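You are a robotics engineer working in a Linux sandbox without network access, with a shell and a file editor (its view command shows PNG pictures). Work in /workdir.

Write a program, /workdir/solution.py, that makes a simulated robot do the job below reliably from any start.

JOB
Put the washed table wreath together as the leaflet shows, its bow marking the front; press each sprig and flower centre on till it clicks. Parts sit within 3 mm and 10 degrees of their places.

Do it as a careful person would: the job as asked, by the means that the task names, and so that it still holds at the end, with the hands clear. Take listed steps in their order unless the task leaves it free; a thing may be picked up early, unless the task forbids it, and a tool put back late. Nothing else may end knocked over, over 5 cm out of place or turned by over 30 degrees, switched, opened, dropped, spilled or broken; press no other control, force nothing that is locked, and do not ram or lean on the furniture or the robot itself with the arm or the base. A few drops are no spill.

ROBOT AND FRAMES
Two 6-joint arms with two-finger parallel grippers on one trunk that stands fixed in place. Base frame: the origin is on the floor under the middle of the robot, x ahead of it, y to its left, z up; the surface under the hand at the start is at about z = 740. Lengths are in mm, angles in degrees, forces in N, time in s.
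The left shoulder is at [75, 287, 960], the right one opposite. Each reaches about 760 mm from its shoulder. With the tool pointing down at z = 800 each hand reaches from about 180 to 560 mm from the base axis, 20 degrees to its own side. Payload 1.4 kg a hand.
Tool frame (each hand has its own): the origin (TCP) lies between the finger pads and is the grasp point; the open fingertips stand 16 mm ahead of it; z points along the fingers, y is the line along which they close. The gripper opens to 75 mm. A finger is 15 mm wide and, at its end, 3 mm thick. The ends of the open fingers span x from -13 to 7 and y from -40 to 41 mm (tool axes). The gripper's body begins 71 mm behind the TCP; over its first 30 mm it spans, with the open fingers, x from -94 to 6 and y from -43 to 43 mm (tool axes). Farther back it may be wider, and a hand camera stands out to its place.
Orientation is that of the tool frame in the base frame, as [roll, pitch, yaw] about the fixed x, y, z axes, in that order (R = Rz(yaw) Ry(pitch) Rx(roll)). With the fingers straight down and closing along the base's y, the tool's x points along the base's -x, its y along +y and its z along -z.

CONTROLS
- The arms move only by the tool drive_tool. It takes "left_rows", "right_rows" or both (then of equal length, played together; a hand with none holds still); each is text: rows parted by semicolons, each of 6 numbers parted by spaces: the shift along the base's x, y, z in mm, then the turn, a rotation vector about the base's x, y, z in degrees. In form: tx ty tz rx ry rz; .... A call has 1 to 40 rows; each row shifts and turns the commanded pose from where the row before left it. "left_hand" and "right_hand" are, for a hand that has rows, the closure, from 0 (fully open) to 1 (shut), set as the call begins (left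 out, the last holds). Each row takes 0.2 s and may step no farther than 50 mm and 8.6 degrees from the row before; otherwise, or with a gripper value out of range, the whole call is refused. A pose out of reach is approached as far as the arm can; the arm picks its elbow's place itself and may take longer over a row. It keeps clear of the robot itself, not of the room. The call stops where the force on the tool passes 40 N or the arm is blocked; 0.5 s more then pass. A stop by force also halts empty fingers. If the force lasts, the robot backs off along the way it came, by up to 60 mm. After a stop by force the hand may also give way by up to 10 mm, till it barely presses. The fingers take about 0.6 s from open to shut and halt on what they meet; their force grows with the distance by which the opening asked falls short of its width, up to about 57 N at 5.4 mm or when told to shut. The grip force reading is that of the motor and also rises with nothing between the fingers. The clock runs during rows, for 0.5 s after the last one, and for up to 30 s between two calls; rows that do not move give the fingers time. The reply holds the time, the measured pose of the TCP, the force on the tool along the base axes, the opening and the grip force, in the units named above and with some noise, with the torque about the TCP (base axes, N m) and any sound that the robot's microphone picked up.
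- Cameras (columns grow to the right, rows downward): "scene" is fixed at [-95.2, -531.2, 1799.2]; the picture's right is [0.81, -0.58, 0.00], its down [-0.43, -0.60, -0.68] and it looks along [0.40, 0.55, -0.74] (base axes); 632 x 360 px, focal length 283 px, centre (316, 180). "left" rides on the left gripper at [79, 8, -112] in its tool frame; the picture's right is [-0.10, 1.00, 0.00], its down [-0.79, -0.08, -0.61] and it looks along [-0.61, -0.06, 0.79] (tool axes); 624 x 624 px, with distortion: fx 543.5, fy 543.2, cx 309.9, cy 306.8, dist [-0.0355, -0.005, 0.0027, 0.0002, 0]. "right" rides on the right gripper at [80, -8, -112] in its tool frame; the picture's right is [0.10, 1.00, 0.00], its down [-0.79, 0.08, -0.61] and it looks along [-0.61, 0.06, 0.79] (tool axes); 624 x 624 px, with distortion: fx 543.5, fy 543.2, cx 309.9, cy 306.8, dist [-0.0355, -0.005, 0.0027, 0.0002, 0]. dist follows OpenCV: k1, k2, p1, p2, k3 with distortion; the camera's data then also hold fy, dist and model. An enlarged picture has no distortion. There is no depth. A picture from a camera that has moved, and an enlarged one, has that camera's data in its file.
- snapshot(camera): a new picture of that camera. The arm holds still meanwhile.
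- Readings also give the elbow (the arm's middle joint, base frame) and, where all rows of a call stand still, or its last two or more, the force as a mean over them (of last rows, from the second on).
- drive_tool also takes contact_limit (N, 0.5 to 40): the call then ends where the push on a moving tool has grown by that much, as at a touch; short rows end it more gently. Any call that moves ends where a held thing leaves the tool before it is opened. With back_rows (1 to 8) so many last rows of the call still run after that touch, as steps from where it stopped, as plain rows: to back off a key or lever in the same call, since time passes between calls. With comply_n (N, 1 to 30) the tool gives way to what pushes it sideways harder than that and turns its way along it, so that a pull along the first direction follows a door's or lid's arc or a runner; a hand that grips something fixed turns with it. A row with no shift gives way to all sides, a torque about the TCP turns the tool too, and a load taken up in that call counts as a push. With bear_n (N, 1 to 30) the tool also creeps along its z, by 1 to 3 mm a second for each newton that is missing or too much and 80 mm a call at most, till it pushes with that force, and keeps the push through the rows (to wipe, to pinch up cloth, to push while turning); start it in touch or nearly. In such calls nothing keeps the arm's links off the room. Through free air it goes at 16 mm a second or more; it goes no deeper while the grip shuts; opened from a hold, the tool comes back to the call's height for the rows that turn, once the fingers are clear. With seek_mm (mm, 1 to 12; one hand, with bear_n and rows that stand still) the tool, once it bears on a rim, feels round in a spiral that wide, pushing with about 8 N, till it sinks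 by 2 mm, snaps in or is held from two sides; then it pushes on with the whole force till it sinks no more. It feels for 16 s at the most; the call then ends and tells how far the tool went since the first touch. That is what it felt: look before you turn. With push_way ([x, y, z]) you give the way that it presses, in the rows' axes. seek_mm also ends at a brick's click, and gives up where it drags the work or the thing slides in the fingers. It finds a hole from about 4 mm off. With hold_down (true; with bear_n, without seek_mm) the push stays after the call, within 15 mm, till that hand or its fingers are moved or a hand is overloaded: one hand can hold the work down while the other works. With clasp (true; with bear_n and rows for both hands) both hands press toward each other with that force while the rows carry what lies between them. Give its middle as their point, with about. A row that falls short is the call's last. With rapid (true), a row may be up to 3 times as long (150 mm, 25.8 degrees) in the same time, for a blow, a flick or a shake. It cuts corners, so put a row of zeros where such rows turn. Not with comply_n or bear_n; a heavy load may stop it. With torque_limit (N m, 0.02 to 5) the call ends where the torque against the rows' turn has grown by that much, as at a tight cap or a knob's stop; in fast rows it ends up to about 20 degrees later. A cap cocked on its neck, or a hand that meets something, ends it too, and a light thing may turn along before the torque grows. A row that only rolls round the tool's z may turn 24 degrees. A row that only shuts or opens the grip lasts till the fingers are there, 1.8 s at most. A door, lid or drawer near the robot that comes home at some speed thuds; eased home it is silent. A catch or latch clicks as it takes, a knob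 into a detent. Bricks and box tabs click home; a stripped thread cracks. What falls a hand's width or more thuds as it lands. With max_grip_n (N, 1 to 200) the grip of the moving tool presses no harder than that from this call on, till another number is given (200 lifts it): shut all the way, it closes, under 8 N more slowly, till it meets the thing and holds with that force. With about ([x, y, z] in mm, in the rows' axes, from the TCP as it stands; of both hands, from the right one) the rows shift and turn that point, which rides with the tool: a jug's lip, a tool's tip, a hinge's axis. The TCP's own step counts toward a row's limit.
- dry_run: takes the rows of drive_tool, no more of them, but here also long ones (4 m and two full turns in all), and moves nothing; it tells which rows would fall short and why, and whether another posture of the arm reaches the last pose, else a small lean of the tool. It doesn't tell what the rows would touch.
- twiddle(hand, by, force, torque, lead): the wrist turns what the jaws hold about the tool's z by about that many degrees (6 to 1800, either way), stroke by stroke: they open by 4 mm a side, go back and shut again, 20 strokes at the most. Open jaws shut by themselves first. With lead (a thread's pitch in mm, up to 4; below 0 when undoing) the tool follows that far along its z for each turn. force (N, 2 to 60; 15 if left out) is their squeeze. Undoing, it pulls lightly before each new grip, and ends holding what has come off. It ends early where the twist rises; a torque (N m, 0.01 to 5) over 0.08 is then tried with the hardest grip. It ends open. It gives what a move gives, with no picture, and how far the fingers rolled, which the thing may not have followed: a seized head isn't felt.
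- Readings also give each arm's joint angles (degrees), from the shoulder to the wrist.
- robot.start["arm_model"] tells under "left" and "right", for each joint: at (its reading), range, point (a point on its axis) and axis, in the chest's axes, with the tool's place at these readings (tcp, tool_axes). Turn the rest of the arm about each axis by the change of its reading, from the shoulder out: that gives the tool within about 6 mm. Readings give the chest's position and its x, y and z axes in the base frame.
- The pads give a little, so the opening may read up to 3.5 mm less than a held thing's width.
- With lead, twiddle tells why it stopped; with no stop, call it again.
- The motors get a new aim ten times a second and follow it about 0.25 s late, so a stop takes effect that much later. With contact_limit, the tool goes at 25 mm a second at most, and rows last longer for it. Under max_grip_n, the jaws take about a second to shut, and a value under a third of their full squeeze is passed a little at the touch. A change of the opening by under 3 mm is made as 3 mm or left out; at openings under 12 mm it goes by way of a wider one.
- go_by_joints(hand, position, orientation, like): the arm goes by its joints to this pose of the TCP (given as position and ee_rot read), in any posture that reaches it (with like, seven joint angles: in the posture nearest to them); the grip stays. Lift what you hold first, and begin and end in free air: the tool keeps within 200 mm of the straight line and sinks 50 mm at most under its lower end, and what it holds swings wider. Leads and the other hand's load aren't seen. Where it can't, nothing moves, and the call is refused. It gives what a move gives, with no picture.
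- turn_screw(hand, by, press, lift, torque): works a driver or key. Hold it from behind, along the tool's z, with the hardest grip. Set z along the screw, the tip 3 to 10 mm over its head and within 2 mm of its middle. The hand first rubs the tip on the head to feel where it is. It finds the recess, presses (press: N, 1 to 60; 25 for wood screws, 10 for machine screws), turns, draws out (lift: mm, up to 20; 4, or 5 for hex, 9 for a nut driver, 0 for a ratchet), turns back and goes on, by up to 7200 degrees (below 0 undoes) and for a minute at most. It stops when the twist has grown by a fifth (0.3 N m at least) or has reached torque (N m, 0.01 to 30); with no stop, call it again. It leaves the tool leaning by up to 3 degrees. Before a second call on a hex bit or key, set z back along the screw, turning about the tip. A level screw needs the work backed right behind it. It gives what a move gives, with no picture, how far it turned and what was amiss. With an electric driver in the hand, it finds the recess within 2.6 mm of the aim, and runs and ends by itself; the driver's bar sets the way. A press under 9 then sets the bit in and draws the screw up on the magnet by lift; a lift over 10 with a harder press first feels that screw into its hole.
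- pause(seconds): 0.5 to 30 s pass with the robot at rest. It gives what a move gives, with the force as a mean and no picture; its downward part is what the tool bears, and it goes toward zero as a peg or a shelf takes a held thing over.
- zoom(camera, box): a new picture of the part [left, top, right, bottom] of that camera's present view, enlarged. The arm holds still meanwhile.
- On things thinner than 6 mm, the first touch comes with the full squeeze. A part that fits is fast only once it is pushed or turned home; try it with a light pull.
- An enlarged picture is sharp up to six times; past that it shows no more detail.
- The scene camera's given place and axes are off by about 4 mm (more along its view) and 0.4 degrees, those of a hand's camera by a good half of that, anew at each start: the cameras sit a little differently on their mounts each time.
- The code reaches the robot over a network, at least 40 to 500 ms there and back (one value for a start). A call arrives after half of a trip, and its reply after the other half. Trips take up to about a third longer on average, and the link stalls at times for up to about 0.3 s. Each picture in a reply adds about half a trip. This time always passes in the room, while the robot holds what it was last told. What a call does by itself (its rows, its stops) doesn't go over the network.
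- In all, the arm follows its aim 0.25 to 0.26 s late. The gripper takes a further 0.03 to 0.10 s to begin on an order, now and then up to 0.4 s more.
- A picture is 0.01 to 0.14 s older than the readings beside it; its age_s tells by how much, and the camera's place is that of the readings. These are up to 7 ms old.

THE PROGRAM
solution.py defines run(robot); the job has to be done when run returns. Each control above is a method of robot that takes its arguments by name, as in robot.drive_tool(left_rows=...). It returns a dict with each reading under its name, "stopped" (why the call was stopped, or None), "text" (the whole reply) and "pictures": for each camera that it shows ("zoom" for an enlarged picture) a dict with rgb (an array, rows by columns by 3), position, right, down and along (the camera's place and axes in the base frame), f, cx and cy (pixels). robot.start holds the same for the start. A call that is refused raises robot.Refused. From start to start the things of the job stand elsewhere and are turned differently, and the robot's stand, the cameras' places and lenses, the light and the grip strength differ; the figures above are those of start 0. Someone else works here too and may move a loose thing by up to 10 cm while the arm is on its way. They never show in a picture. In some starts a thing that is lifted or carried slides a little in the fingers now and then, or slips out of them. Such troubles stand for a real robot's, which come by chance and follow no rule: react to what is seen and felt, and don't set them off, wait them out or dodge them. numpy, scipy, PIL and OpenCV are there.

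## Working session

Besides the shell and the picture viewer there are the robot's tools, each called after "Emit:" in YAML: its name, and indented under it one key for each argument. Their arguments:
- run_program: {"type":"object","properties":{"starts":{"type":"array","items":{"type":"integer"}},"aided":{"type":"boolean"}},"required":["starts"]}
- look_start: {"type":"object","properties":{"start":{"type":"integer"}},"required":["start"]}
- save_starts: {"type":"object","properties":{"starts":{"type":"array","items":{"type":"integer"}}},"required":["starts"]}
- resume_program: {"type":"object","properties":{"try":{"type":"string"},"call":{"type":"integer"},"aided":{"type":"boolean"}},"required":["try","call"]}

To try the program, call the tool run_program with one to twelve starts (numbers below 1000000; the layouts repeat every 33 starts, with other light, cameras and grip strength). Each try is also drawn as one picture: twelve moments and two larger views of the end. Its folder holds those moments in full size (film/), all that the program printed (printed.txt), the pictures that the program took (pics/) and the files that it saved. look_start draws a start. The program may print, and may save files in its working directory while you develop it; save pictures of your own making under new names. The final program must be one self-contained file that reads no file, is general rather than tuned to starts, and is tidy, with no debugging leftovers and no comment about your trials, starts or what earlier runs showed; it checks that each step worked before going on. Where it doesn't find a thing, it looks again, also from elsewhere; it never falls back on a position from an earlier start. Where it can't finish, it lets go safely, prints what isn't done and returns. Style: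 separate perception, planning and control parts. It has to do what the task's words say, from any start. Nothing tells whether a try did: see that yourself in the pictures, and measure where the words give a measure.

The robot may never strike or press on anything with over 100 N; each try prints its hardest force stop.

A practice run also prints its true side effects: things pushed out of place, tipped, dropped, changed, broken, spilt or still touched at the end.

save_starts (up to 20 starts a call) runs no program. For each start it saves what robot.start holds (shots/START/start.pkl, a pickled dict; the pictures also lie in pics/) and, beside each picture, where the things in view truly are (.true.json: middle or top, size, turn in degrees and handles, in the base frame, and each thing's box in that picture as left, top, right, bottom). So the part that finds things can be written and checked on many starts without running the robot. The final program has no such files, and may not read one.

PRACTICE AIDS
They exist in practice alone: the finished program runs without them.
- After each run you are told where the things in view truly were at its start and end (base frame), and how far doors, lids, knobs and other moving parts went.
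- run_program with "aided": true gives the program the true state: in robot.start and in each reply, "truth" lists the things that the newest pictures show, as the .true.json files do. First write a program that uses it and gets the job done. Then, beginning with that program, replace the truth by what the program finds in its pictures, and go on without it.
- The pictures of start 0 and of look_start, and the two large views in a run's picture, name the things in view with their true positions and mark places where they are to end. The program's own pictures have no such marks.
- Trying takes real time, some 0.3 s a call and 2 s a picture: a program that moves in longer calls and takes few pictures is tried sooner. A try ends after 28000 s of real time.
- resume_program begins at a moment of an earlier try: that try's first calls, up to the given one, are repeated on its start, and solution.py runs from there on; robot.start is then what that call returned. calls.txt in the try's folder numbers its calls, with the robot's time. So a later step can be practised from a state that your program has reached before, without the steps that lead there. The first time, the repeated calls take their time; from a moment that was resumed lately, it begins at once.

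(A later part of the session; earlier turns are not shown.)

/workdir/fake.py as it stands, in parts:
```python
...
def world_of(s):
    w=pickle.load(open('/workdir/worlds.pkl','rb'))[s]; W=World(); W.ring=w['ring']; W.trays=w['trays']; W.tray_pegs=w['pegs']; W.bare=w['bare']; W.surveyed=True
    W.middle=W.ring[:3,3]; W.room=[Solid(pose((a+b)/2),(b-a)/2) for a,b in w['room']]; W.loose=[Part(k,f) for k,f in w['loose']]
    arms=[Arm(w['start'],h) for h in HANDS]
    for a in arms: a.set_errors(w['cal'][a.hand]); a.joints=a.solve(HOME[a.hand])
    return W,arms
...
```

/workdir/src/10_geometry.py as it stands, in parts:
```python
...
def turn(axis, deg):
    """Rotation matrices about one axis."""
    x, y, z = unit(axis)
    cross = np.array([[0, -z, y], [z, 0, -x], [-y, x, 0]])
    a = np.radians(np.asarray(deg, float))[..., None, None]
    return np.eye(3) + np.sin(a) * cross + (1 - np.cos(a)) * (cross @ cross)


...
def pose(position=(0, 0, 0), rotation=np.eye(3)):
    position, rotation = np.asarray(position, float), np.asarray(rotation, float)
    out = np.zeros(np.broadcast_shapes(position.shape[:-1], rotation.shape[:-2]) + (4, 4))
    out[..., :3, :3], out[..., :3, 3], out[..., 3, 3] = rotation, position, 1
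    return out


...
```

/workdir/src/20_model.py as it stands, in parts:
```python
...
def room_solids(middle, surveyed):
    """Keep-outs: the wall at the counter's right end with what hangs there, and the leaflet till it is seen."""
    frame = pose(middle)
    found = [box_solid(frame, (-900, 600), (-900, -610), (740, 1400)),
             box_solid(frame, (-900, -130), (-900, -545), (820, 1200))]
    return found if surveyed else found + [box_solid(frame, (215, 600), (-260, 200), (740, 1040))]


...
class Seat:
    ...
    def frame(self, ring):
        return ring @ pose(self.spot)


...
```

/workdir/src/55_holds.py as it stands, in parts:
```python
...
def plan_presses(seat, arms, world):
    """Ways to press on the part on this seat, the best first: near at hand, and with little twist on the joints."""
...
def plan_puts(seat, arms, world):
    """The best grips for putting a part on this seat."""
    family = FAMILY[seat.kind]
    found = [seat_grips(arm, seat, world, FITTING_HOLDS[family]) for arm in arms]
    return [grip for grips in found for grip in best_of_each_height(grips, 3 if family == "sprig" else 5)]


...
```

```bash
cd /workdir && cat src/70_control.py src/80_job.py | head -c 29500
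```

```text
# ======================================================================================
# CONTROL: all calls to the robot
# ======================================================================================

class Servo:
    """The command that one arm has been given. Each joint trails it by its friction, so it is led by that much."""

    DRAG = np.array([0.4, 0.7, 0.45, 0.25, 0.35, 0.35])
    PLAY = np.array([0.15, 0, 0, 0, 0, 0])

    def __init__(self, arm):
        self.arm = arm
        self.restart()

    def restart(self):
        self.goal, self.lead = self.arm.joints.copy(), np.zeros(6)
        self.aim = self.arm.kinematics.forward(self.goal + self.arm.play)

    def resume(self, aims):
        """After a touch, the command lies on the rows' line, as far along as the tool got."""
        way = np.concatenate([between(first, second, 12) for first, second in zip(aims, aims[1:])])
        self.goal = self.arm.joints.copy()
        self.aim = way[norm(way[:, :3, 3] - self.arm.kinematics.forward(self.goal)[:3, 3]).argmin()]

    def row(self, joints):
        self.lead = np.clip(self.lead + 3 * (joints - self.goal), -self.DRAG, self.DRAG)
        self.arm.play = np.clip(self.arm.play + joints - self.goal, -self.PLAY, self.PLAY)
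        self.goal = joints
        wanted = self.arm.kinematics.forward(joints + self.lead)
        step = np.r_[wanted[:3, 3] - self.aim[:3, 3], to_rotvec(wanted[:3, :3] @ self.aim[:3, :3].T)]
        step = np.round(step / max(1.0, norm(step[:3]) / 49, norm(step[3:]) / 8.4), 1)
        self.aim = pose(self.aim[:3, 3] + step[:3], from_rotvec(step[3:]) @ self.aim[:3, :3])
        return " ".join(f"{value:.1f}" for value in step), self.aim

    @property
    def error(self):
        """How far the tool is from where it is wanted: in millimetres, a degree counting as five."""
        wanted, tool = self.arm.tool_at(self.goal), self.arm.tool
        return max(norm(wanted[:3, 3] - tool[:3, 3]), 5 * norm(to_rotvec(wanted[:3, :3] @ tool[:3, :3].T)))

    def learn(self, gain):
        """The arm has come to rest in free air: the command is taken to be off by a share of what the arm is."""
        self.aim = self.arm.kinematics.forward(self.goal + self.lead + gain * (self.arm.joints - self.goal))


class Driver:
    def __init__(self, robot, arms, world):
        self.robot, self.arms, self.world = robot, arms, world
        self.servos = {arm: Servo(arm) for arm in arms}
        self.lens = {arm: View(robot.start["pictures"][arm.hand]) for arm in arms}
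        self.clicked = False

    def other(self, arm):
        return self.arms[1 - self.arms.index(arm)]

    def obstacles(self, arm):
        return self.world.solids() + self.other(arm).solids()

    def drive(self, arm, rows, opening=None, **options):
        if opening is not None:
            options[arm.hand + "_hand"] = float(np.clip(1 - opening / WIDE_OPEN, 0, 1))
        reply = self.robot.drive_tool(**{arm.hand + "_rows": ";".join(rows)}, **options)
        for sound in re.findall("snap|pop", str(reply.get("heard", ""))):
            self.clicked = sound == "snap"
        for each in self.arms:
            each.take_in(reply)
        return reply

    def follow(self, arm, path, opening=None, **options):
        """Drive through the postures, one for each row. Tells whether the arm got through."""
        servo, through = self.servos[arm], True
        for first in range(0, len(path), 40):
            before = servo.aim
            rows, aims = zip(*[servo.row(joints) for joints in path[first:first + 40]])
            try:
                reply = self.drive(arm, rows, opening, **options)
            except self.robot.Refused as refusal:
                servo.resume((before, before))
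                raise NoWay(f"a move was refused: {refusal}") from refusal
            if reply["stopped"] or "out of reach" in reply["text"]:
                if "on the row's line" in reply["text"]:
                    servo.resume((before,) + aims)
                else:
                    servo.restart()
                through = False
                break
        for each in self.arms:
            if each.held and not each.held.fills(each.width + 2):
                raise Dropped(each.release())
        return through

    def glide(self, arm, stations, pace=1.0):
        """Postures for a smooth run through the stations, starting and ending slowly."""
        fine = [self.servos[arm].goal[None]]
        for station in stations:
            fine.append(joint_line(fine[-1][-1], station, 1.0))
        fine = np.vstack(fine)
        tools = arm.tool_at(fine)
        shift = norm(np.diff(tools[:, :3, 3], axis=0))
        swing = norm(to_rotvec(tools[1:, :3, :3] @ np.swapaxes(tools[:-1, :3, :3], 1, 2)))
        bend = np.abs(np.diff(fine, axis=0)).max(1)
        effort = np.r_[0, np.cumsum(np.max([shift / 34, swing / 6.2, bend / 6.5], 0) / pace)]
        steps = np.ones(int(np.ceil(effort[-1])) + 3)
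        steps[:2], steps[-2:] = steps[:2] * (0.35, 0.7), steps[-2:] * (0.6, 0.25)
        marks = np.cumsum(steps) / steps.sum() * effort[-1]
        return np.stack([np.interp(marks, effort, column) for column in fine.T], -1)

    def try_to_go(self, arm, goal, within=40.0, room=TRAVEL_GAP - 1, winding=False):
        """Move through free air to a posture, if the other arm leaves room for it.
        Tells whether the tool got within so many mm."""
        other, servo = self.other(arm).solids(), self.servos[arm]
        if gaps_at(arm, goal[None], other)[0] <= room:
            return False
        passage = Passage(arm, goal, self.world.groups() + [other])
        route = passage.plain_route() or (winding and passage.winding_route())
        if not route:
            return False
        pace = 0.75 if arm.held or len(route) > 3 else 1.0
        if not self.follow(arm, np.vstack([self.glide(arm, route, pace), goal])):
            return False
        servo.learn(np.clip(servo.error / 16, 0.3, 0.9))
        return servo.error < within

    def go(self, arm, goal, room=TRAVEL_GAP - 1):
        """Move to a posture; the other arm makes way if it has to and is empty."""
        other = self.other(arm)
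        outward = np.array([-1.0, 0, 0, 0, 0, 0]) * other.kinematics.signs * np.sign(-other.kinematics.base[1])
        for swing in (0, 30, 50, 50):
            if self.try_to_go(arm, goal, 16.0, room, winding=swing > 0):
                return
            if not other.held and travel(other.joints, other.home + swing * outward) > 4:
                self.try_to_go(other, other.home + swing * outward, winding=True)
        raise NoWay(f"the {arm.hand} arm didn't get where it was sent")

    def go_home(self, arm):
        if travel(arm.joints, arm.home) > 4:
            self.go(arm, arm.home)

    def line(self, arm, tool, step=8.0, **options):
        """Move the tool straight to a pose. Tells whether it got through."""
        start = arm.tool_at(self.servos[arm].goal)
        swing = norm(to_rotvec(tool[:3, :3] @ start[:3, :3].T))
        count = int(np.ceil(max(norm(tool[:3, 3] - start[:3, 3]) / step, swing / 3, 1)))
        path = arm.solve(between(start, tool, count))
        reachable = np.cumprod(arm.margin(path) > 0).sum()
        return bool(reachable) and self.follow(arm, path[:reachable], **options) and reachable == len(path)

    def approach(self, arm, tool, step=6.0):
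        """Move straight to a pose, but stop at anything that is in the way."""
        return self.line(arm, tool, step, contact_limit=24)

    def shift(self, arm, step, pace=8.0):
        return self.line(arm, shifted(arm.tool_at(self.servos[arm].goal), step), pace)

    def land(self, arm, ramp, point, within):
        """Back up to the start of a ramp of postures and come down it, so that no joint sticks; do so again if
        a point (tool frame) isn't within these mm along x, y and z. Tells whether nothing was in the way."""
        servo = self.servos[arm]
        for _ in range(3):
            if not self.follow(arm, np.vstack([(servo.goal + ramp[0]) / 2, ramp[0], ramp])) or servo.error > 14.0:
                return False
            servo.learn(0.6)
            if norm(apply(arm.tool - arm.tool_at(ramp[-1]), point) / within) < 1:
                break
        return True

    def bear_down(self, arm, posture, point, force):
        """From a posture, push straight down at a point with this force. Tells whether the arm got through."""
        lean = force * arm.yielding(posture, point)
        loaded = posture + lean * min(1.0, 12.5 / max(np.abs(lean).max(), 1.0))
        limits = arm.kinematics.limits + np.array([3, -3])
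        return self.follow(arm, joint_line(self.servos[arm].goal, np.clip(loaded, *limits.T), 1.5))

    def grip(self, arm, opening):
        self.drive(arm, ["0 0 0 0 0 0"], opening)

    def look(self, arm, target=None, span=0.0):
        """A picture from the hand's camera; with a target, enlarged to show that many millimetres around it."""
        if target is None:
            reply = self.robot.snapshot(camera=arm.hand)
        else:
            lens = self.lens[arm]
            lens.pose = arm.tool @ arm.mount
            half = np.clip(span * lens.scale(target) / 2, 52, lens.size.min() / 2)
            middle = np.clip(lens.project(target), half, lens.size - half)
            reply = self.robot.zoom(camera=arm.hand, box=[int(value) for value in np.r_[middle - half, middle + half]])
        view = View(next(iter(reply["pictures"].values())))
        view.arm, view.joints = arm, arm.kinematics.inverse(view.stated @ inverse(arm.stated_mount)) - arm.play
        view.pose = arm.tool_at(view.joints) @ arm.mount
        view.hidden = gripper_mask(view, arm.tool_at(view.joints), arm.width)
        return view


# ======================================================================================
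# THE JOB: looking round, handling one part, and the leaflet's steps
# ======================================================================================

class Scout:
    """Takes the hands' cameras round the table, and keeps the world up to date."""

    SEARCH_AIMS = ((440, 50), (440, 200), (440, -120), (580, 50), (320, 50))

    def __init__(self, driver):
        self.driver, self.arms, self.world = driver, driver.arms, driver.world

    def pictures_from(self, arm, postures):
        """A picture from each of the postures that the arm can get to."""
        for joints in postures:
            if self.driver.try_to_go(arm, joints):
                yield self.driver.look(arm)

    def look_for_ring(self, arm, target):
        """The ring, up to a quarter turn, if it shows near the target; a faint trace of it gets a second look."""
        for _ in range(2):
            joints, cameras = viewpoints(arm, target, (340, 400), self.driver.obstacles(arm), rows=(-110,), gap=40)
            if not len(joints):
                break
            self.driver.go(arm, joints[np.argmin(travel(joints, arm.home) - elevation(cameras, target))])
            view = self.driver.look(arm)
            middle, score = spot_ring(view)
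            ring = fit_ring(view, pose(middle), 30, range(0, 90, 3)) if score > 0.4 else None
            if ring is not None:
                return pose(apply(ring, RING_TOP * Z) * [1, 1, 0], turn(Z, bearing(ring[:3, 0])))
            if score < 0.3:
                break
            target = middle + RING_TOP * Z
        return None

    def find_ring(self):
        """Look round with both hands till the ring shows."""
        for aim, arm in product(self.SEARCH_AIMS, self.arms):
            ring = self.look_for_ring(arm, np.r_[aim, RING_TOP])
            self.driver.go_home(arm)
            if ring is not None:
                return ring
        raise NoWay("the ring wasn't found")

    def sight_ring(self, ring):
        """See the ring from many sides: that gives its place, its bow, and what is off in each arm.
        Gives None if the sightings don't agree."""
        sightings, votes, gap = [], np.zeros(4), np.inf
        for arm in self.arms:
            whites, postures = [], varied_views(arm, ring, self.driver.obstacles(arm), 7)
            for view in self.pictures_from(arm, in_short_order(arm.joints, postures)):
                seen = fit_ring(view, ring)
                if seen is None:
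                    seen = fit_ring(view, ring, 100, range(-12, 13, 3))
                if seen is not None:
                    sightings.append((arm, view.joints, inverse(view.pose) @ seen))
                    votes += bow_votes(view, seen)
                    whites.append(plate_colour(view, seen))
                    ring, gap = calibrate(self.arms, sightings, ring)
            self.driver.go_home(arm)
            if len(whites) < 4:
                return None
            arm.white = np.median(whites, 0)
        return ring @ pose(rotation=turn(Z, 90 * votes.argmax())) if gap < 12 else None

    def measure_ring(self):
        world = self.world
        for _ in range(3):
            ring = self.find_ring()
            world.middle = ring[:3, 3]
            world.room = room_solids(world.middle, False)
            world.ring = self.sight_ring(ring)
            if world.ring is not None:
                return
        raise NoWay("the ring couldn't be measured")

    def look_over(self, arm, area, most):
        """At most so many pictures that cover the area."""
        cells = level_cells(area, 25.0, 755.0).reshape(-1, 3)
        self.driver.go_home(self.driver.other(arm))
        return list(self.pictures_from(arm, covering_views(arm, cells, self.driver.obstacles(arm), most)))

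    def survey(self):
        """Look over the table on both sides of the ring: the trays, the parts, and what else stands there."""
        world, (x, y, _) = self.world, self.world.middle
        views, trays, pegs = [], [], []
        for arm, (low, high) in zip(self.arms, ((y + 130, y + 580), (y - 580, y - 130))):
            own = self.look_over(arm, ((x - 190, x + 290), (low + 15, high - 30)), 8)
            tray = find_tray(Evidence(own), ((x - 200, x + 400), (low, high)))
            views += own
            if tray is not None:
                trays.append(tray)
                pegs.extend(apply(tray, TRAY_PEGS[arm.hand]))
        evidence, area = Evidence(views), ((x - 200, x + 400), (y - 580, y + 580))
        world.trays, world.tray_pegs, world.loose = trays, pegs, []
        world.loose = find_parts(evidence.without_ring(world), world.wanted(), area, world)
        world.bare, world.clutter = find_clutter(evidence, area, world)
        world.room, world.surveyed = room_solids(world.middle, True), True

    def search_near(self, spot):
        """Find the parts round a spot anew."""
        world, area = self.world, square_round(spot, 150)
        arm = min(self.arms, key=lambda each: norm(each.kinematics.base - spot))
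        evidence = Evidence(self.look_over(arm, area, 4))
        world.loose = [part for part in world.loose if np.abs(part.middle - spot)[:2].max() > 140]
        wanted = world.wanted() - Counter(part.kind for part in world.loose)
        world.loose += find_parts(evidence.without_ring(world).without(world.loose), wanted, area, world)

    def find_ring_again(self, tolerance=0.0):
        """Look for the ring round its last place, which is kept if no peg seems farther from it than the tolerance."""
        world, spot = self.world, self.world.ring[:3, 3]
        arm = min(self.arms, key=lambda each: (bool(each.held), norm((each.kinematics.base - spot)[:2])))
        ring = find_wreath(Evidence(self.look_over(arm, square_round(spot, 130), 4)), world)
        if ring is None:
            raise NoWay("the ring wasn't found again")
        if norm(apply(ring - world.ring, PEGS)).max() > tolerance:
            world.ring = ring
        world.clutter = [column for column in world.clutter
                         if norm(((column.low + column.high) / 2 - ring[:3, 3])[:2]) > PLATE_RADIUS + 10]

    def confirm(self, arm, seat):
        """Look whether the seat's part is on it; tells whether all is as it was thought to be."""
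        if not looks_empty([self.driver.look(arm)], seat, self.world):
            return True
        self.driver.grip(arm, WIDE_OPEN)
        self.find_ring_again()
        spot = Part(seat.kind, seat.frame(self.world.ring))
        views = list(self.pictures_from(arm, close_views(arm, spot, arm.joints, self.driver.obstacles(arm))))
        if looks_empty(views, seat, self.world):
            seat.filled = seat.clicked = False
            raise Dropped(spot)
        return False

    def close_look(self, part, grip):
        """Look at the part from above and from just over it; tells whether it still lies as was planned for."""
        arm, views = grip.arm, []
        over = arm.solve(shifted(grip.tool(part.frame), RISE * Z))
        postures = close_views(arm, part, over, self.world.solids())
        for joints in (postures if part.family == "sprig" else postures[1:]) + [over]:
            self.driver.go(arm, joints)
            views.append(self.driver.look(arm))
        part.views = part.views + views[:-2]
        frame, worth = refit(views[-2:], part, self.world, self.world.loose, 9.0)
        if worth < 0.5:
            raise Moved(part)
        before, part.frame = copy(part), frame
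        part.views = views[-2:] + (part.views if norm(part.middle - before.middle) < 22 else [])
        return norm(part.middle - before.middle) < 8 and angle_between(part.axis, before.axis) < 20

    def check_in_hand(self, arm, views, exactly):
        """Measure how the part sits in the fingers; tells whether that is about as was thought."""
        in_hand, worth = locate_held(views, arm, self.world)
        ends = np.array([0 * Z, arm.held.length * Z])
        steady = norm(apply(in_hand, ends) - apply(arm.in_hand, ends)).max() < 9
        if worth > 0.3 and (exactly or not steady):
            arm.place_in_hand(in_hand)
        return steady or worth <= 0.3

    def take_aim(self, arm, seat, grip, least_share):
        """Hold the part over its seat and measure both; tells whether both were about where they should be.
        The ring is, if at least this share of its pegs' outline matches."""
        driver, helper, world = self.driver, self.driver.other(arm), self.world
        tool, mouth = grip.tool(seat.frame(world.ring)), seat.spot + seat.depth * Z
        driver.go(arm, arm.solve(shifted(tool, (seat.depth + HOVER) * Z)))
        views, target = [driver.look(arm)], apply(world.ring, mouth)
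        solids = world.solids() + arm.solids(width=WIDE_OPEN) + arm.solids(arm.solve(tool))
        for joints in side_views(helper, arm, target, solids, world, 2):
            if driver.try_to_go(helper, joints):
                views.append(driver.look(helper, (target + arm.held.frame[:3, 3]) / 2, 200))
        driver.try_to_go(helper, helper.home, winding=True)
        ring, share = locate_ring(views, world, arm)
        if share < least_share:
            self.find_ring_again(4.0)
            return False
        level = pose(rotation=turn(Z, bearing(ring[:3, 0])))
        world.ring = shifted(level, (apply(ring, mouth) - apply(level, seat.spot)) * [1, 1, 0])
        return self.check_in_hand(arm, views, True)


class Handler:
    """Picks, passes, sets down, fits and presses one part at a time."""

    def __init__(self, driver, scout):
        self.driver, self.arms, self.world, self.scout = driver, driver.arms, driver.world, scout
        self.presses = Counter()

    def withdraw(self, arm, opening, step):
        """Open the fingers a little, move them away, and open them fully."""
        self.driver.grip(arm, opening)
        self.driver.shift(arm, step)
        self.driver.grip(arm, WIDE_OPEN)

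    def pick_up(self, arm, part, hold):
        """Take the part and lift it; tells whether it is in the fingers."""
        driver, grips = self.driver, find_grips(arm, part.frame, [hold], self.world, RISE, part)
        if not grips:
            return False
        tool, opening = grips[0].tool(part.frame), grips[0].opening
        over, ramp = arm.solve(shifted(tool, RISE * Z)), run_up(arm, tool, tool[:3, 3], 8.0)
        if np.abs(over - arm.joints).max() > 12:
            driver.go(arm, over)
        driver.line(arm, shifted(tool, (RISE - 8) * Z), opening=opening)
        if driver.approach(arm, shifted(tool, 8 * Z)) and driver.land(arm, ramp(8, 0, 6), 0 * Z, (6, 6, 3.8)):
            driver.grip(arm, 0)
            if part.fills(arm.width, hold.width):
                self.world.loose.remove(part)
                arm.grasp(part, hold)
                driver.shift(arm, RISE * Z)
                return True
        part.views = []
        self.withdraw(arm, opening, RISE * Z)
        return False

    def hand_over(self, meeting):
        """Pass a part on; the giver lets go only once the taker's fingers have shut on it."""
        giver, taker, hold, driver = meeting.giver, meeting.taker, meeting.hold, self.driver
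        back, part, opening = pose(-BACK_OFF * Z), giver.held, hold.width + 18
        driver.go(giver, meeting.joints)
        driver.go(taker, taker.solve(part.frame @ hold.tools(meeting.spin) @ back), room=0.0)
        self.scout.check_in_hand(giver, [driver.look(arm) for arm in self.arms], False)
        tool = part.frame @ hold.tools(meeting.spin)
        way = taker.solve(between(tool @ back, tool, 6))
        gaps = ball_gap(*taker.balls(way, opening), *giver.balls(giver.joints, giver.width))
        if taker.margin(way).min() < 0 or gaps.min() < -2:
            raise NoWay(f"a {NAMES[part.kind]} has slid too far to be passed to the other hand")
        driver.line(taker, tool @ back, opening=opening)
        if driver.approach(taker, tool):
            driver.grip(taker, 0)
            if part.fills(taker.width, hold.width) and giver.held:
                taker.grasp(giver.release(), hold)
        if giver.held:
            self.withdraw(taker, hold.width + 16, -BACK_OFF * taker.tool[:3, 2])
            raise NoWay(f"a {NAMES[part.kind]} couldn't be passed to the other hand")
        self.withdraw(giver, giver.hold.width + 16, -BACK_OFF * giver.tool[:3, 2])

    def set_down(self, arm, frame, grip):
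        driver, tool = self.driver, grip.tool(frame)
        driver.go(arm, arm.solve(shifted(tool, RISE * Z)))
        driver.approach(arm, shifted(tool, -1.5 * Z), 5.0)
        self.world.loose.append(Part(arm.release().kind, frame))
        self.withdraw(arm, grip.opening, RISE * Z)

    def let_go(self, arm):
        """Open the fingers just over a spare spot, whatever they hold and however they hold it."""
        spots = np.array(spare_spots(self.world, [arm], 12)).reshape(-1, 1, 3)
        tools = pose(spots + (RISE + 60) * Z, tool_down(*grid(np.arange(-90, 91, 30), (0, 20))))
        joints = arm.solve(tools).reshape(-1, 6)
        joints = joints[arm.margin(joints) > 3]
        try:
            if len(joints):
                self.driver.go(arm, joints[np.argmin(strain(arm, joints) - gaps_at(arm, joints, self.world.solids()))])
                self.driver.approach(arm, shifted(arm.tool, -(RISE + 25) * Z))
        finally:
            arm.release()
            self.withdraw(arm, WIDE_OPEN, RISE * Z)

    def free_hands(self):
        """Raise the hands, set down what they hold, and open them."""
        for arm in self.arms:
            if arm.tool[2, 3] < 870:
                self.driver.shift(arm, min(RISE, 880 - arm.tool[2, 3]) * Z)
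        for arm in self.arms:
            if arm.held:
                with suppress(NoWay):
                    self.set_down(arm, *plan_setting_down(arm, self.world))
            if arm.held or 4 < arm.width < WIDE_OPEN - 8:
                self.let_go(arm)
            elif arm.width <= 4:
                self.driver.grip(arm, WIDE_OPEN)

    def engage(self, arm, seat, tool):
        """Lower the part onto its seat, trying spots round the aim; tells whether it slid all the way on."""
        driver, search, inset = self.driver, Search(1.3, 1.5), 5.0
        entered = shifted(tool, (seat.depth - inset) * Z)
        mouth = apply(entered, arm.in_hand[:3, 3])

        def offset():
            return arm.held.frame[:3, 3] - mouth
        if not driver.approach(arm, shifted(entered, 14 * Z)):
            return False
        for _ in range(6):
            aim = search.best()
            ramp = run_up(arm, shifted(entered, aim), mouth + aim, 14.0)
            if not driver.land(arm, ramp(14, inset + 2, 6), arm.in_hand[:3, 3], (0.9, 0.9, np.inf)):
                return False
            search.missed(offset())
            driver.follow(arm, ramp(inset + 2, 0, 5)[1:])
            if offset()[2] < inset / 2:
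                driver.line(arm, shifted(arm.tool, (inset - seat.depth - offset()[2]) * Z), 2.5)
                if offset()[2] < inset - seat.depth + 3.8:
                    return True
                driver.shift(arm, (seat.depth + 2) * Z, 4.0)
        return False

    def fit_on(self, arm, seat):
        """Put the held part on its seat, let go of it, and see that it is there."""
        for least_share in (0.27, 0.27, 0.18, 0.18, 0.12):
            grips = seat_grips(arm, seat, self.world, [ActualHold(arm)])
            if not grips:
                raise NoWay(f"a {NAMES[seat.kind]} can't be fitted as it is held")
            if self.scout.take_aim(arm, seat, grips[0], least_share):
                self.driver.clicked = False
                if self.engage(arm, seat, seat.frame(self.world.ring) @ ActualHold(arm).tools(grips[0].spin)):
                    arm.release()
                    self.withdraw(arm, grips[0].opening, (seat.depth + HOVER) * Z)
                    seat.filled, seat.clicked = True, seat.clicks and self.driver.clicked
                    self.scout.confirm(arm, seat)
                    return
                self.driver.shift(arm, (seat.spot[2] + seat.depth + HOVER - arm.held.frame[2, 3]) * Z)
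        raise NoWay(f"a {NAMES[seat.kind]} didn't go on")

    def press(self, arm, tool, tip):
        """Set the fingertips (tool frame) on a part's top, and press harder and harder till it clicks or they slide."""
        driver, top = self.driver, apply(tool, tip) - OVER_TOP * Z
        ramp = run_up(arm, tool, top, 12.0)
        if driver.approach(arm, shifted(tool, 12 * Z)) and driver.land(arm, ramp(12, 2, 6), tip, (1.5, 1.5, np.inf)):
            driver.follow(arm, ramp(2, -OVER_TOP, 4)[1:])
            posture = driver.servos[arm].goal
            for force in (2, 16, 21, 26, 30):
                through, astray = driver.bear_down(arm, posture, top, force), apply(arm.tool, tip) - top
                if driver.clicked or not through or norm(astray[:2]) > 7 or -astray[2] > 6.5 + force / 4:
                    break
            driver.bear_down(arm, posture, top, 0)
        driver.line(arm, shifted(tool, PRESS_RISE * Z))

    def press_home(self, seat):
        """Press a part on with the shut fingertips, and listen for its click.
        A part jams if it is pressed off its middle, so further presses aim a little nearer and farther."""
        driver, grips = self.driver, plan_presses(seat, self.arms, self.world)
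        if not grips:
            raise NoWay(f"no way found to press a {NAMES[seat.kind]} home")
        grip, farther = grips[self.presses[seat] // 3 % len(grips)], (0, -4, 4)[self.presses[seat] % 3]
        self.presses[seat] += 1
        arm, tool = grip.arm, grip.tool(seat.frame(self.world.ring))
        tool = shifted(tool, farther * heading(bearing(tool[:3, 3] - arm.kinematics.base)))
        driver.go_home(driver.other(arm))
        driver.grip(arm, 0)
        driver.go(arm, arm.solve(shifted(tool, PRESS_RISE * Z)))
        if self.scout.confirm(arm, seat):
            driver.clicked = False
            self.press(arm, tool, np.insert(grip.hold.point, 1, 0))
            driver.grip(arm, WIDE_OPEN)
            seat.clicked = driver.clicked

    def run_errand(self, errand):
        part, pick, arm = errand.part, errand.pick, errand.put.arm
        if not self.scout.close_look(part, pick) or not self.pick_up(pick.arm, part, pick.hold):
            return
        for meeting in errand.meetings:
            self.hand_over(meeting)
        if errand.seat:
            self.fit_on(arm, errand.seat)
        else:
            grips = find_grips(arm, errand.spot, [ActualHold(arm)], self.world, RISE, slacks=(12,))
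            self.set_down(arm, *((errand.spot, grips[0]) if grips else plan_setting_down(arm, self.world)))


class Job:
    """Goes through the leaflet's steps in their order, and takes stock after every setback."""

    def __init__(self, robot):
        self.arms = [Arm(robot.start, hand) for hand in HANDS]
        self.world = World()
        self.driver = Driver(robot, self.arms, self.world)
        self.scout = Scout(self.driver)
        self.handler = Handler(self.driver, self.scout)
        self.shunned = []

    def advance(self, seats):
        """Do the next thing toward finishing these seats."""
        unpressed = [seat for seat in seats if seat.filled]
        parts = [part for part in self.world.loose if any(seat.kind == part.kind for seat in seats)]
        if unpressed:
            self.handler.press_home(unpressed[0])
        elif parts:
            errand = plan_errand(parts, seats, self.arms, self.world, self.shunned)
            self.shunned.append((errand.part, errand.pick.arm.hand, errand.pick.hold))
            self.ha
```

```bash
cd /workdir && cat src/70_control.py src/80_job.py | tail -c +29501; cat dev.py; cat fake.py
```

```text
ndler.run_errand(errand)
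        else:
            raise NoWay(f"a {NAMES[seats[0].kind]} wasn't found")

    def take_stock(self, trouble):
        """After a setback: empty the hands, and look again at what may have changed."""
        self.handler.free_hands()
        if isinstance(trouble, Moved) or not self.world.complete:
            with suppress(NoWay):
                self.scout.find_ring_again(8.0)
        if isinstance(trouble, Dropped):
            self.scout.search_near(trouble.part.middle)
        if isinstance(trouble, Moved) or not self.world.complete:
            self.scout.survey()

    def work(self):
        for arm in self.arms:
            self.driver.go_home(arm)
        self.scout.measure_ring()
        self.scout.survey()
        trouble = None
        for step in self.world.steps:
            for _ in range(8 * len(step) + 12):
                seats = [seat for seat in step if not seat.done]
                try:
                    if trouble:
                        self.take_stock(trouble)
                        trouble = None
                    if seats:
                        self.advance(seats)
                except NoWay as setback:
                    trouble = setback
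            if not all(seat.done for seat in step):
                raise trouble or NoWay("a step couldn't be finished")

    def finish(self):
        """Leave both hands empty and clear, and tell what isn't done."""
        with suppress(NoWay):
            self.handler.free_hands()
        for arm in self.arms:
            with suppress(NoWay):
                self.driver.go_home(arm)
        lacking = Counter((seat.kind, seat.filled) for seat in self.world.seats if not seat.done)
        for (kind, filled), count in lacking.items():
            print(f"Not done: {count} x {NAMES[kind]} not {'pressed home' if filled else 'fitted'}.")


def run(robot):
    job = Job(robot)
    try:
        job.work()
    except Exception as trouble:
        print(f"Stopped: {trouble}.")
    job.finish()


# ---- development hooks (not part of the final program)
import pickle, time, traceback
np.set_printoptions(precision=1, suppress=True, linewidth=200)
DEV = dict(views=[], calls=[], notes=[])
def note(*a):
    line = ' '.join(str(x) for x in a); DEV['notes'].append(line); open('notes.txt', 'a').write(line + '\n')
class Spy:
    def __init__(s, robot): s.robot = robot; s.start = robot.start; s.Refused = robot.Refused; s.n = 0; s.truth = robot.start.get('truth'); DEV['spy'] = s
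    def __getattr__(s, name):
        def call(**kw):
            r = getattr(s.robot, name)(**kw); s.n += 1; s.last = r; DEV['time'] = r.get('time_s', DEV.get('time', 0))
            if r.get('truth'): s.truth = r['truth']
            ex = {k: v for k, v in r.items() if k not in ('stopped', 'text', 'time_s', 'truth', 'pictures', 'stops so far', 'head pan, tilt') and not k.startswith(('left_', 'right_', 'chest')) and 'joints allow' not in k}
            if name == 'drive_tool' and (ex or r['stopped']) and ex != {'heard': 'snap'}: note('      ! call', s.n, [f.name for f in traceback.extract_stack()[-7:-2] if f.name not in ('w', 'follow', 'drive')], str(ex or r['stopped'])[:330])
            DEV['calls'].append((s.n, name, {k: v for k, v in r.items() if k not in ('pictures', 'truth', 'text')}))
            return r
        return call
_look = Driver.look
def look(self, arm, *a, **k):
    v = _look(self, arm, *a, **k)
    pic = dict(next(iter(self.robot.last['pictures'].values()))); pic['rgb'] = cv2.imencode('.png', np.ascontiguousarray(pic['rgb']))[1]
    who = [f.name for f in traceback.extract_stack()[:-1] if f.name not in ('w', 'pictures_from', '<listcomp>', 'look_over')][-1]
    DEV['views'].append(dict(n=self.robot.n, who=who, hand=arm.hand, pic=pic, pose=v.pose, joints=v.joints, truth=self.robot.last.get('truth'), seat=DEV.get('seat'),
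        arms={x.hand: dict(tool=x.tool, joints=x.joints, width=x.width, held=x.held and x.held.kind, in_hand=x.in_hand, hold=x.hold and (x.hold.width, x.hold.height, x.hold.pitch, x.hold.point, x.hold.cost, x.hold.lean)) for x in self.arms}, ring=self.world.ring,
        loose=[(p.kind, p.frame) for p in self.world.loose], filled=[[s.filled for s in st] for st in self.world.steps]))
    return v
Driver.look = look
def hs(h): return f"h{h.height:.0f}p{h.pitch}a{h.point[1]:.0f}" + (f"L{h.lean}" if h.lean else "")
def wrap(cls, name, before=None, after=None):
    f = getattr(cls, name) if cls else globals()[name]
    def w(*a, **k):
        b = before(*a, **k) if before else None
        try: r = f(*a, **k)
        except NoWay as e:
            if not getattr(e, 'told', 0): note('   XX', DEV['spy'].n, name, type(e).__name__, e); e.told = 1
            raise
        if after: after(r, b, *a, **k)
        return r
    setattr(cls, name, w) if cls else globals().__setitem__(name, w)
def true_near(p):
    T = [t for t in (DEV['spy'].truth or []) if 'size' in t]
    if not T: return ''
    t = min(T, key=lambda t: norm(t['centre'] - p.middle)); return f"est-true {p.middle - t['centre'] - DEV.get('off', 0)} tilt {t['tilt']}"
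def after_ring(r, b, job):
    T = [t for t in (DEV['spy'].truth or []) if t['name'] == 'wreath ring']
    if T: DEV['off'] = np.r_[job.world.ring[:2, 3] - T[0]['centre'][:2], 0]
    note('ring', job.world.ring[:2, 3], round(bearing(job.world.ring[:3, 0]), 1), 'off', DEV.get('off'))
wrap(Scout, 'measure_ring', after=after_ring)
wrap(Scout, 'survey', after=lambda r, b, job, *a: note('survey', DEV['spy'].n, dict(Counter(p.kind for p in job.world.loose)), 'trays', len(job.world.trays), 'room', len(job.world.clutter)))
wrap(None, 'plan_errand', after=lambda e, b, *a, **k: note('ERRAND', DEV['spy'].n, f"t{DEV['time']:.0f}", e.part.kind, e.part.middle, 'up' if e.part.upright else 'ly', e.pick.arm.hand[0], hs(e.pick.hold), f"c{e.pick.cost:.0f} o{e.pick.opening}", [hs(m.hold) for m in e.meetings], e.put.arm.hand[0], f"c{e.put.cost:.0f}", 'STAGE' if e.seat is None else ''))
wrap(Scout, 'close_look', before=lambda job, p, g: p.middle, after=lambda r, b, job, p, g: note('   look', r, p.middle - b, true_near(p)))
wrap(Handler, 'pick_up', after=lambda r, b, job, arm, p, h: note('   pick', DEV['spy'].n, r, 'w', arm.width, r and (arm.in_hand[:3, 3] - inverse(h.tools(0.))[:3, 3])))
wrap(Handler, 'hand_over', after=lambda r, b, job, m: note('   handed', DEV['spy'].n, 'w', m.taker.width, m.taker.in_hand[:3, 3] - inverse(m.hold.tools(0.))[:3, 3]))
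wrap(None, 'locate_held', after=lambda r, b, *a: DEV.update(worth=r[1]))
wrap(Scout, 'check_in_hand', before=lambda job, arm, *v: (arm.in_hand, true_near(arm.held)), after=lambda r, b, job, arm, *v: note('   inhand', DEV['spy'].n, round(DEV['worth'], 2), r, b[1], '->', true_near(arm.held), arm.in_hand[:3, 3] - b[0][:3, 3], round(angle_between(arm.in_hand[:3, 2], b[0][:3, 2]), 1)))
def before_aim(job, arm, seat, g, *a): DEV['seat'] = [(i, st.index(seat)) for i, st in enumerate(job.world.steps) if seat in st][0]; return seat.frame(job.world.ring)[:3, 3]
wrap(None, 'locate_ring', after=lambda r, b, v, *a: DEV.update(share=(len(v), round(float(r[1]), 2))))
wrap(Scout, 'take_aim', before=before_aim, after=lambda r, b, job, arm, seat, g, *a: note('   aim', DEV['spy'].n, r, DEV['seat'], DEV['share'], 'dseat', seat.frame(job.world.ring)[:2, 3] - b[:2]))
wrap(Scout, 'find_ring_again', before=lambda job, *a: job.world.ring, after=lambda r, b, job, *a: note('REFIND', DEV['spy'].n, (job.world.ring - b)[:2, 3], round(bearing(job.world.ring[:3, 0]) - bearing(b[:3, 0]), 1)))
wrap(Handler, 'free_hands')
def guard(job, seats):
    if sum('XX' in n for n in DEV['notes']) > 12 or DEV['time'] > 3000 or max(job.handler.presses.values(), default=0) > 7: raise SystemError('dev guard')
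wrap(Job, 'advance', before=guard)
wrap(Scout, 'confirm', after=lambda r, b, job, arm, seat: r or note('   XX confirm', DEV['spy'].n, seat.kind))
wrap(None, 'calibrate', after=lambda r, b, *a: DEV.update(gap=round(r[1], 1)))
wrap(Scout, 'sight_ring', after=lambda r, b, *a: note('sight', r is not None, DEV.get('gap')))
wrap(Handler, 'let_go', after=lambda r, b, job, arm: note('   XX let_go', DEV['spy'].n, arm.tool[:3, 3]))
wrap(Job, 'take_stock')
def track(job, arm, seat, *a): DEV['track'] = (seat.frame(job.world.ring)[:3, 3], [], arm)
def track_press(job, seat): DEV['track'] = (apply(seat.frame(job.world.ring), SHAPES[FAMILY[seat.kind]][-1][1] * Z), [], None)
_follow = Driver.follow
def follow(self, arm, *a, **k):
    r = _follow(self, arm, *a, **k); t = DEV.get('track'); DEV.setdefault('errs', []).append((self.robot.n, arm.hand, self.servos[arm].goal - arm.joints))
    if t and (t[2] is None or t[2] is arm):
        at = (arm.held.frame[:3, 3] if arm.held else apply(arm.tool, [6, 0, 16])) - t[0]
        t[1].append(f"[{at[0]:.1f} {at[1]:.1f} {at[2]:.1f}]f{arm.force[2]:.0f}" + ('*' if 'snap' in str(self.robot.last.get('heard')) else '') + ('' if r else '!'))
    return r
Driver.follow = follow
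wrap(Handler, 'engage', before=track, after=lambda r, b, job, arm, seat, *a: note('   engage', DEV['spy'].n, r, *DEV.pop('track')[1][1:]))
wrap(None, 'plan_presses', after=lambda r, b, seat, *a: DEV.update(pg=r and (lambda g: f"{g.arm.hand[0]} p{g.hold.pitch} c{g.cost:.0f}")(r[DEV['job'].handler.presses[seat] // 3 % len(r)])))
wrap(Handler, 'press_home', before=track_press, after=lambda r, b, job, seat: note('   press', DEV['spy'].n, seat.clicked, seat.filled, DEV['pg'], *DEV.pop('track')[1][-7:-1]))
wrap(Handler, 'run_errand')
wrap(Handler, 'set_down', after=lambda r, b, job, arm, f, g: note('   set_down', DEV['spy'].n, f[:3, 3], f[:3, 2]))
wrap(Scout, 'search_near', after=lambda r, b, job, spot: note('search', DEV['spy'].n, spot, dict(Counter(p.kind for p in job.world.loose)), 'missing', dict(job.world.wanted() - Counter(p.kind for p in job.world.loose))))
_work = Job.work
def work(self):
    try: _work(self)
    except NoWay: raise
    except Exception: note(traceback.format_exc()[-900:]); print('EXC', traceback.format_exc()[-200:]); raise
Job.work = work
wrap(Passage, 'winding_route', after=lambda r, b, p: note('      ! winding', DEV['spy'].n, p.arm.hand, r and len(r), p.tightest.min(0)))
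_se = Arm.set_errors
def set_errors(self, v): _se(self, v); self.errors = v
Arm.set_errors = set_errors
_init = Job.__init__
def init(self, robot): _init(self, robot); DEV['job'] = self
Job.__init__ = init
_run = run
def run(robot):
    t, w0 = time.process_time(), time.time()
    try: _run(Spy(robot))
    except Exception: note(traceback.format_exc()[-600:]); print('EXC', traceback.format_exc()[-120:])
    finally:
        job = DEV.pop('job'); st = dict(robot.start); spy = DEV.pop('spy'); DEV.pop('track', 0)
        DEV.update(start=st, cal={a.hand: a.errors for a in job.arms}, white={a.hand: a.white for a in job.arms}, ring=job.world.ring)
        pickle.dump(DEV, open('log.pkl', 'wb')); print('cpu', round(time.process_time() - t), 'wall', round(time.time() - w0), 'views', len(DEV['views']), 'calls', spy.n, [sum(s.done for s in st) for st in job.world.steps])
"""Offline helpers."""
import pickle,glob,time,sys
for f in sorted(glob.glob(__import__('os').environ.get('SRC','/workdir/src')+'/*.py')): exec(compile(open(f).read(),f,'exec'))
np.set_printoptions(precision=1,suppress=True,linewidth=200)
def load(path):
    path=path if path.endswith('pkl') else glob.glob('/workdir/runs/'+path+'*/log.pkl')[0]
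    D=pickle.load(open(path,'rb')); arms=D['arms']={h:Arm(D['start'],h) for h in HANDS}
    for h in HANDS: arms[h].set_errors(D['cal'][h]); arms[h].white=D['white'][h]
    D.setdefault('off',0); return D

def view_of(D,e):
    p=dict(e['pic']); p['rgb']=cv2.imdecode(p['rgb'],1); v=View(p); a=D['arms'][e['hand']]
    v.arm,v.joints=a,e['joints']; v.tool=a.tool_at(v.joints); v.pose=v.tool@a.mount; v.hidden=gripper_mask(v,v.tool,e['arms'][e['hand']]['width']); return v
def tile(ims,cols,w=620,out='/tmp/m1.png'):
    ims=[cv2.resize(np.ascontiguousarray(i),(w,int(w*ims[0].shape[0]/ims[0].shape[1])),interpolation=cv2.INTER_AREA) for i in ims]
    while len(ims)%cols: ims.append(0*ims[0])
    cv2.imwrite(out,np.vstack([np.hstack(ims[i:i+cols]) for i in range(0,len(ims),cols)])[...,::-1])
PAL=np.array([(0,0,0),(70,70,90),(150,100,50),(200,200,200),(255,240,170),(255,160,0),(255,255,0),(255,120,180),(130,60,255),(255,0,0),(0,255,255),(120,220,0),(0,90,50)],np.uint8)
def mosaic(views,level,xr,yr):
    import warnings; warnings.simplefilter('ignore'); st=[]
    for v in views:
        cells,px,flat=top_down(v,level,xr,yr,1.0)
        ok=v.inside(px)&(sample(v.hidden,px)==0); f=flat/v.arm.white*200; f[~ok]=np.nan; st.append(f)
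    return np.clip(np.nan_to_num(np.nanmedian(st,0)),0,255).astype(np.uint8)
def draw_part(im,proj,p,col=(255,0,255)):
    for pts in p.outline(): cv2.polylines(im,[np.round(cv2.convexHull(proj(pts).astype(np.float32))*16).astype(np.int32)],True,col,1,cv2.LINE_AA,4)
def world_of(s):
    w=pickle.load(open('/workdir/worlds.pkl','rb'))[s]; W=World(); W.ring=w['ring']; W.trays=w['trays']; W.tray_pegs=w['pegs']; W.bare=w['bare']; W.surveyed=True
    W.middle=W.ring[:3,3]; W.room=[Solid(pose((a+b)/2),(b-a)/2) for a,b in w['room']]; W.loose=[Part(k,f) for k,f in w['loose']]
    arms=[Arm(w['start'],h) for h in HANDS]
    for a in arms: a.set_errors(w['cal'][a.hand]); a.joints=a.solve(HOME[a.hand])
    return W,arms
def state_of(D,e):
    """World and arms as they were at this view."""
    W=World(); W.ring=e['ring']; W.loose=[Part(k,f) for k,f in e['loose']]; W.surveyed=True
    for st,fl in zip(W.steps,e['filled']):
        for s,f in zip(st,fl): s.filled=f
    holder=None
    for h,a in D['arms'].items():
        r=e['arms'][h]; a.joints,a.width,a.held=r['joints'],r['width'],None
        if r['held']: a.held=Part(r['held'],None); a.hold=Hold(*r['hold']); a.place_in_hand(r['in_hand']); holder=a
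    return W,holder
def groups(D,who):
    out=[]; last=None
    for e in D['views']:
        if e['who']==who:
            if last is None or last['who']!=who or e['n']-last['n']>4 or (who=='take_aim' and e['arms'][e['hand']]['held']): out.append([])
            out[-1].append(e)
        last=e
    return out
def true_of(D,es,p):
    T=[t for e in es for t in (e['truth'] or []) if 'size' in t]
    return min(T,key=lambda t:norm(t['centre']-p)) if T else None
def crop(v,c,mm,size=400):
    """crop round a point; gives the image and a projector"""
    h=mm*v.scale(c)/2; m=v.project(c); k=size/(2*h)
    im=cv2.warpAffine(v.rgb,np.array([[k,0,-k*(m[0]-h)],[0,k,-k*(m[1]-h)]]),(size,size),flags=cv2.INTER_CUBIC)
    return np.clip(255*(im/255.)**0.7,0,255).astype(np.uint8),lambda p:(v.project(p)-m+h)*k
def dots(im,px,col,r=1):
    for p in px: cv2.circle(im,tuple(np.round(p*8).astype(int).tolist()),r*8,col,-1,cv2.LINE_AA,3)
def world_at(D,n):
    """World (with trays and clutter of the last survey) and arms after call n."""
    e=[e for e in D['views'] if e['n']<=n][-1]; W,_=state_of(D,e)
    sv=[]
    for x in D['views']:
        if x['n']<=n and x['who']=='survey': sv=(sv if sv and x['n']-sv[-1]['n']<6 else [])+[x]
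    first=[x for x in D['views'] if x['who']=='survey'][0]; W.middle=first['ring'][:3,3]; x,y,_=W.middle
    S,_=state_of(D,[q for q in D['views'] if q['n']>sv[-1]['n']][0] if D['views'][-1]['n']>sv[-1]['n'] else sv[-1]); S.ring=sv[-1]['ring']
    views=[[view_of(D,q) for q in sv if q['hand']==h] for h in HANDS]; sides=((y+130,y+580),(y-580,y-130))
    trays={h:find_tray(Evidence(o),((x-200,x+400),s)) for h,o,s in zip(HANDS,views,sides)}
    W.trays=S.trays=[t for t in trays.values() if t is not None]; W.tray_pegs=S.tray_pegs=[p for h,t in trays.items() if t is not None for p in apply(t,TRAY_PEGS[h])]
    W.bare,W.clutter=find_clutter(Evidence(views[0]+views[1]),((x-200,x+400),(y-580,y+580)),S); W.room=room_solids(W.middle,True)
    state_of(D,e)
    r=[c for c in D['calls'] if c[0]<=n and 'left_position' in c[2]][-1][2]
    for a in D['arms'].values(): a.take_in(r)
    return W
```

```bash
cd /workdir && ls runs/025_start26 runs/025_start26/film | head -40; ls runs/025_start26/pics | wc -l; tail -5 runs/025_start26/calls.txt | cut -c1-200; cat > /tmp/f1.py <<'E'
exec(open('/workdir/fake.py').read())
for ringxy,yaw in (((488,41),-92),((531,88),-22)):
    W,arms=world_of(33)
    W.ring=pose([*ringxy,0],turn(Z,yaw)); W.middle=W.ring[:3,3]; W.room=room_solids(W.middle,True); W.loose=[]; W.trays=[]; W.tray_pegs=[]
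    for st in W.steps[:4]:
        for s in st: s.filled=True
    for s in W.steps[4]:
        print(ringxy, s.frame(W.ring)[:3,3], [(g.arm.hand[0],g.hold.pitch,round(g.hold.height),round(g.cost)) for g in plan_puts(s,arms,W)])
        print('     press',[(g.arm.hand[0],g.hold.pitch,round(g.cost)) for g in plan_presses(s,arms,W)])
E
python3 /tmp/f1.py
```

```text
runs/025_start26:
calls.txt
film
film.png
pics
printed.txt
solution.py

runs/025_start26/film:
00_0s.png
01_49s.png
02_112s.png
03_192s.png
04_277s.png
05_435s.png
06_604s.png
07_922s.png
08_1082s.png
09_1265s.png
10_1571s.png
11_1821s.png
364
791 1803.6 s drive_tool
792 1805.9 s drive_tool
793 1807.6 s drive_tool
794 1808.9 s drive_tool
795 1820.9 s drive_tool
(488, 41) [548.  -23.4 809. ] [('l', 38, 6, 13), ('l', 30, 5, 11), ('l', 45, 6, 15), ('l', 30, 9, 9), ('l', 38, 9, 10), ('l', 45, 9, 13), ('r', 38, 6, 13), ('r', 30, 5, 11), ('r', 45, 6, 15), ('r', 30, 9, 9), ('r', 38, 9, 10), ('r', 45, 9, 13)]
     press [('r', 26, 19), ('r', 35, 21), ('l', 35, 24)]
(488, 41) [552.4 101.  809. ] [('l', -12, 5, 13), ('l', 20, 5, 10), ('l', 30, 5, 11), ('l', 38, 6, 13), ('l', 20, 9, 8), ('l', 30, 9, 9), ('l', -12, 8, 10), ('l', 38, 9, 10), ('l', 45, 9, 13), ('l', 45, 6, 15), ('r', 45, 9, 13), ('r', 45, 6, 15)]
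     press [('l', 26, 17), ('l', 18, 17), ('l', -10, 22), ('l', 35, 23)]
(488, 41) [428.  105.4 809. ] [('l', 0, 4, 9), ('l', 10, 4, 9), ('l', 20, 5, 10), ('l', -12, 5, 11), ('l', 10, 8, 7), ('l', 20, 9, 8), ('l', 30, 9, 9), ('l', -12, 8, 9), ('l', 0, 7, 7), ('l', 38, 9, 10), ('l', 30, 5, 11), ('l', 45, 9, 13), ('l', 45, 6, 15), ('l', 38, 6, 13), ('r', 38, 6, 13), ('r', 30, 5, 11), ('r', 45, 6, 15), ('r', 30, 9, 9), ('r', 38, 9, 10), ('r', 45, 9, 13)]
     press [('l', 18, 13), ('l', 10, 14), ('l', 26, 16), ('l', -10, 16), ('r', 26, 17), ('r', 35, 21), ('l', 35, 22)]
(488, 41) [423.6 -19.  809. ] [('l', 0, 4, 11), ('l', 10, 4, 9), ('l', 20, 5, 10), ('l', 30, 5, 11), ('l', 0, 7, 9), ('l', 20, 9, 8), ('l', 30, 9, 9), ('l', -12, 8, 9), ('l', 10, 8, 7), ('l', 38, 9, 10), ('l', -12, 5, 12), ('l', 45, 9, 13), ('l', 45, 6, 15), ('l', 38, 6, 13), ('r', 0, 4, 11), ('r', 10, 4, 9), ('r', 20, 5, 10), ('r', 30, 5, 11), ('r', 0, 7, 9), ('r', 20, 9, 8), ('r', 30, 9, 9), ('r', 10, 8, 7), ('r', 38, 9, 10), ('r', 45, 9, 13), ('r', 38, 6, 13), ('r', 45, 6, 15), ('r', -12, 8, 31), ('r', -12, 5, 30)]
     press [('r', 18, 14), ('r', 26, 15), ('r', 10, 15), ('l', 18, 16), ('l', 10, 17), ('l', 26, 17), ('r', -10, 18), ('r', 35, 20), ('l', -10, 20), ('l', 35, 23)]
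(531, 88) [612.  122.4 809. ] [('l', 38, 6, 13), ('l', 30, 5, 11), ('l', 45, 6, 15), ('l', 30, 9, 9), ('l', 38, 9, 10), ('l', 45, 9, 13)]
     press [('l', 26, 23), ('l', 35, 24)]
(531, 88) [496.6 169.  809. ] [('l', 0, 4, 10), ('l', 10, 4, 9), ('l', 20, 5, 10), ('l', 30, 5, 11), ('l', 0, 7, 8), ('l', 20, 9, 8), ('l', -12, 8, 9), ('l', 30, 9, 9), ('l', 10, 8, 7), ('l', 38, 9, 10), ('l', -12, 5, 11), ('l', 45, 9, 13), ('l', 45, 6, 15), ('l', 38, 6, 13), ('r', 45, 9, 13), ('r', 45, 6, 15)]
     press [('l', 18, 14), ('l', 10, 15), ('l', 26, 16), ('l', -10, 18), ('l', 35, 22)]
(531, 88) [450.   53.6 809. ] [('l', 0, 4, 10), ('l', 10, 4, 9), ('l', 20, 5, 10), ('l', -12, 5, 11), ('l', 0, 7, 8), ('l', 20, 9, 8), ('l', -12, 8, 9), ('l', 30, 9, 9), ('l', 10, 8, 7), ('l', 38, 9, 10), ('l', 30, 5, 11), ('l', 45, 9, 13), ('l', 45, 6, 15), ('l', 38, 6, 13), ('r', -12, 5, 13), ('r', 30, 5, 11), ('r', 20, 5, 10), ('r', 38, 6, 13), ('r', 20, 9, 8), ('r', 30, 9, 9), ('r', 38, 9, 10), ('r', -12, 8, 11), ('r', 45, 9, 13), ('r', 45, 6, 15)]
     press [('l', 18, 15), ('l', 10, 15), ('r', 26, 16), ('l', 26, 16), ('l', -10, 18), ('r', 18, 19), ('r', 35, 21), ('r', -10, 22), ('l', 35, 22)]
(531, 88) [565.4   7.  809. ] [('l', 38, 6, 13), ('l', 30, 5, 11), ('l', 45, 6, 15), ('l', 30, 9, 9), ('l', 38, 9, 10), ('l', 45, 9, 13), ('r', 38, 9, 10), ('r', 45, 6, 15), ('r', 38, 6, 13), ('r', 45, 9, 13)]
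     press [('r', 35, 22), ('l', 35, 24)]
```

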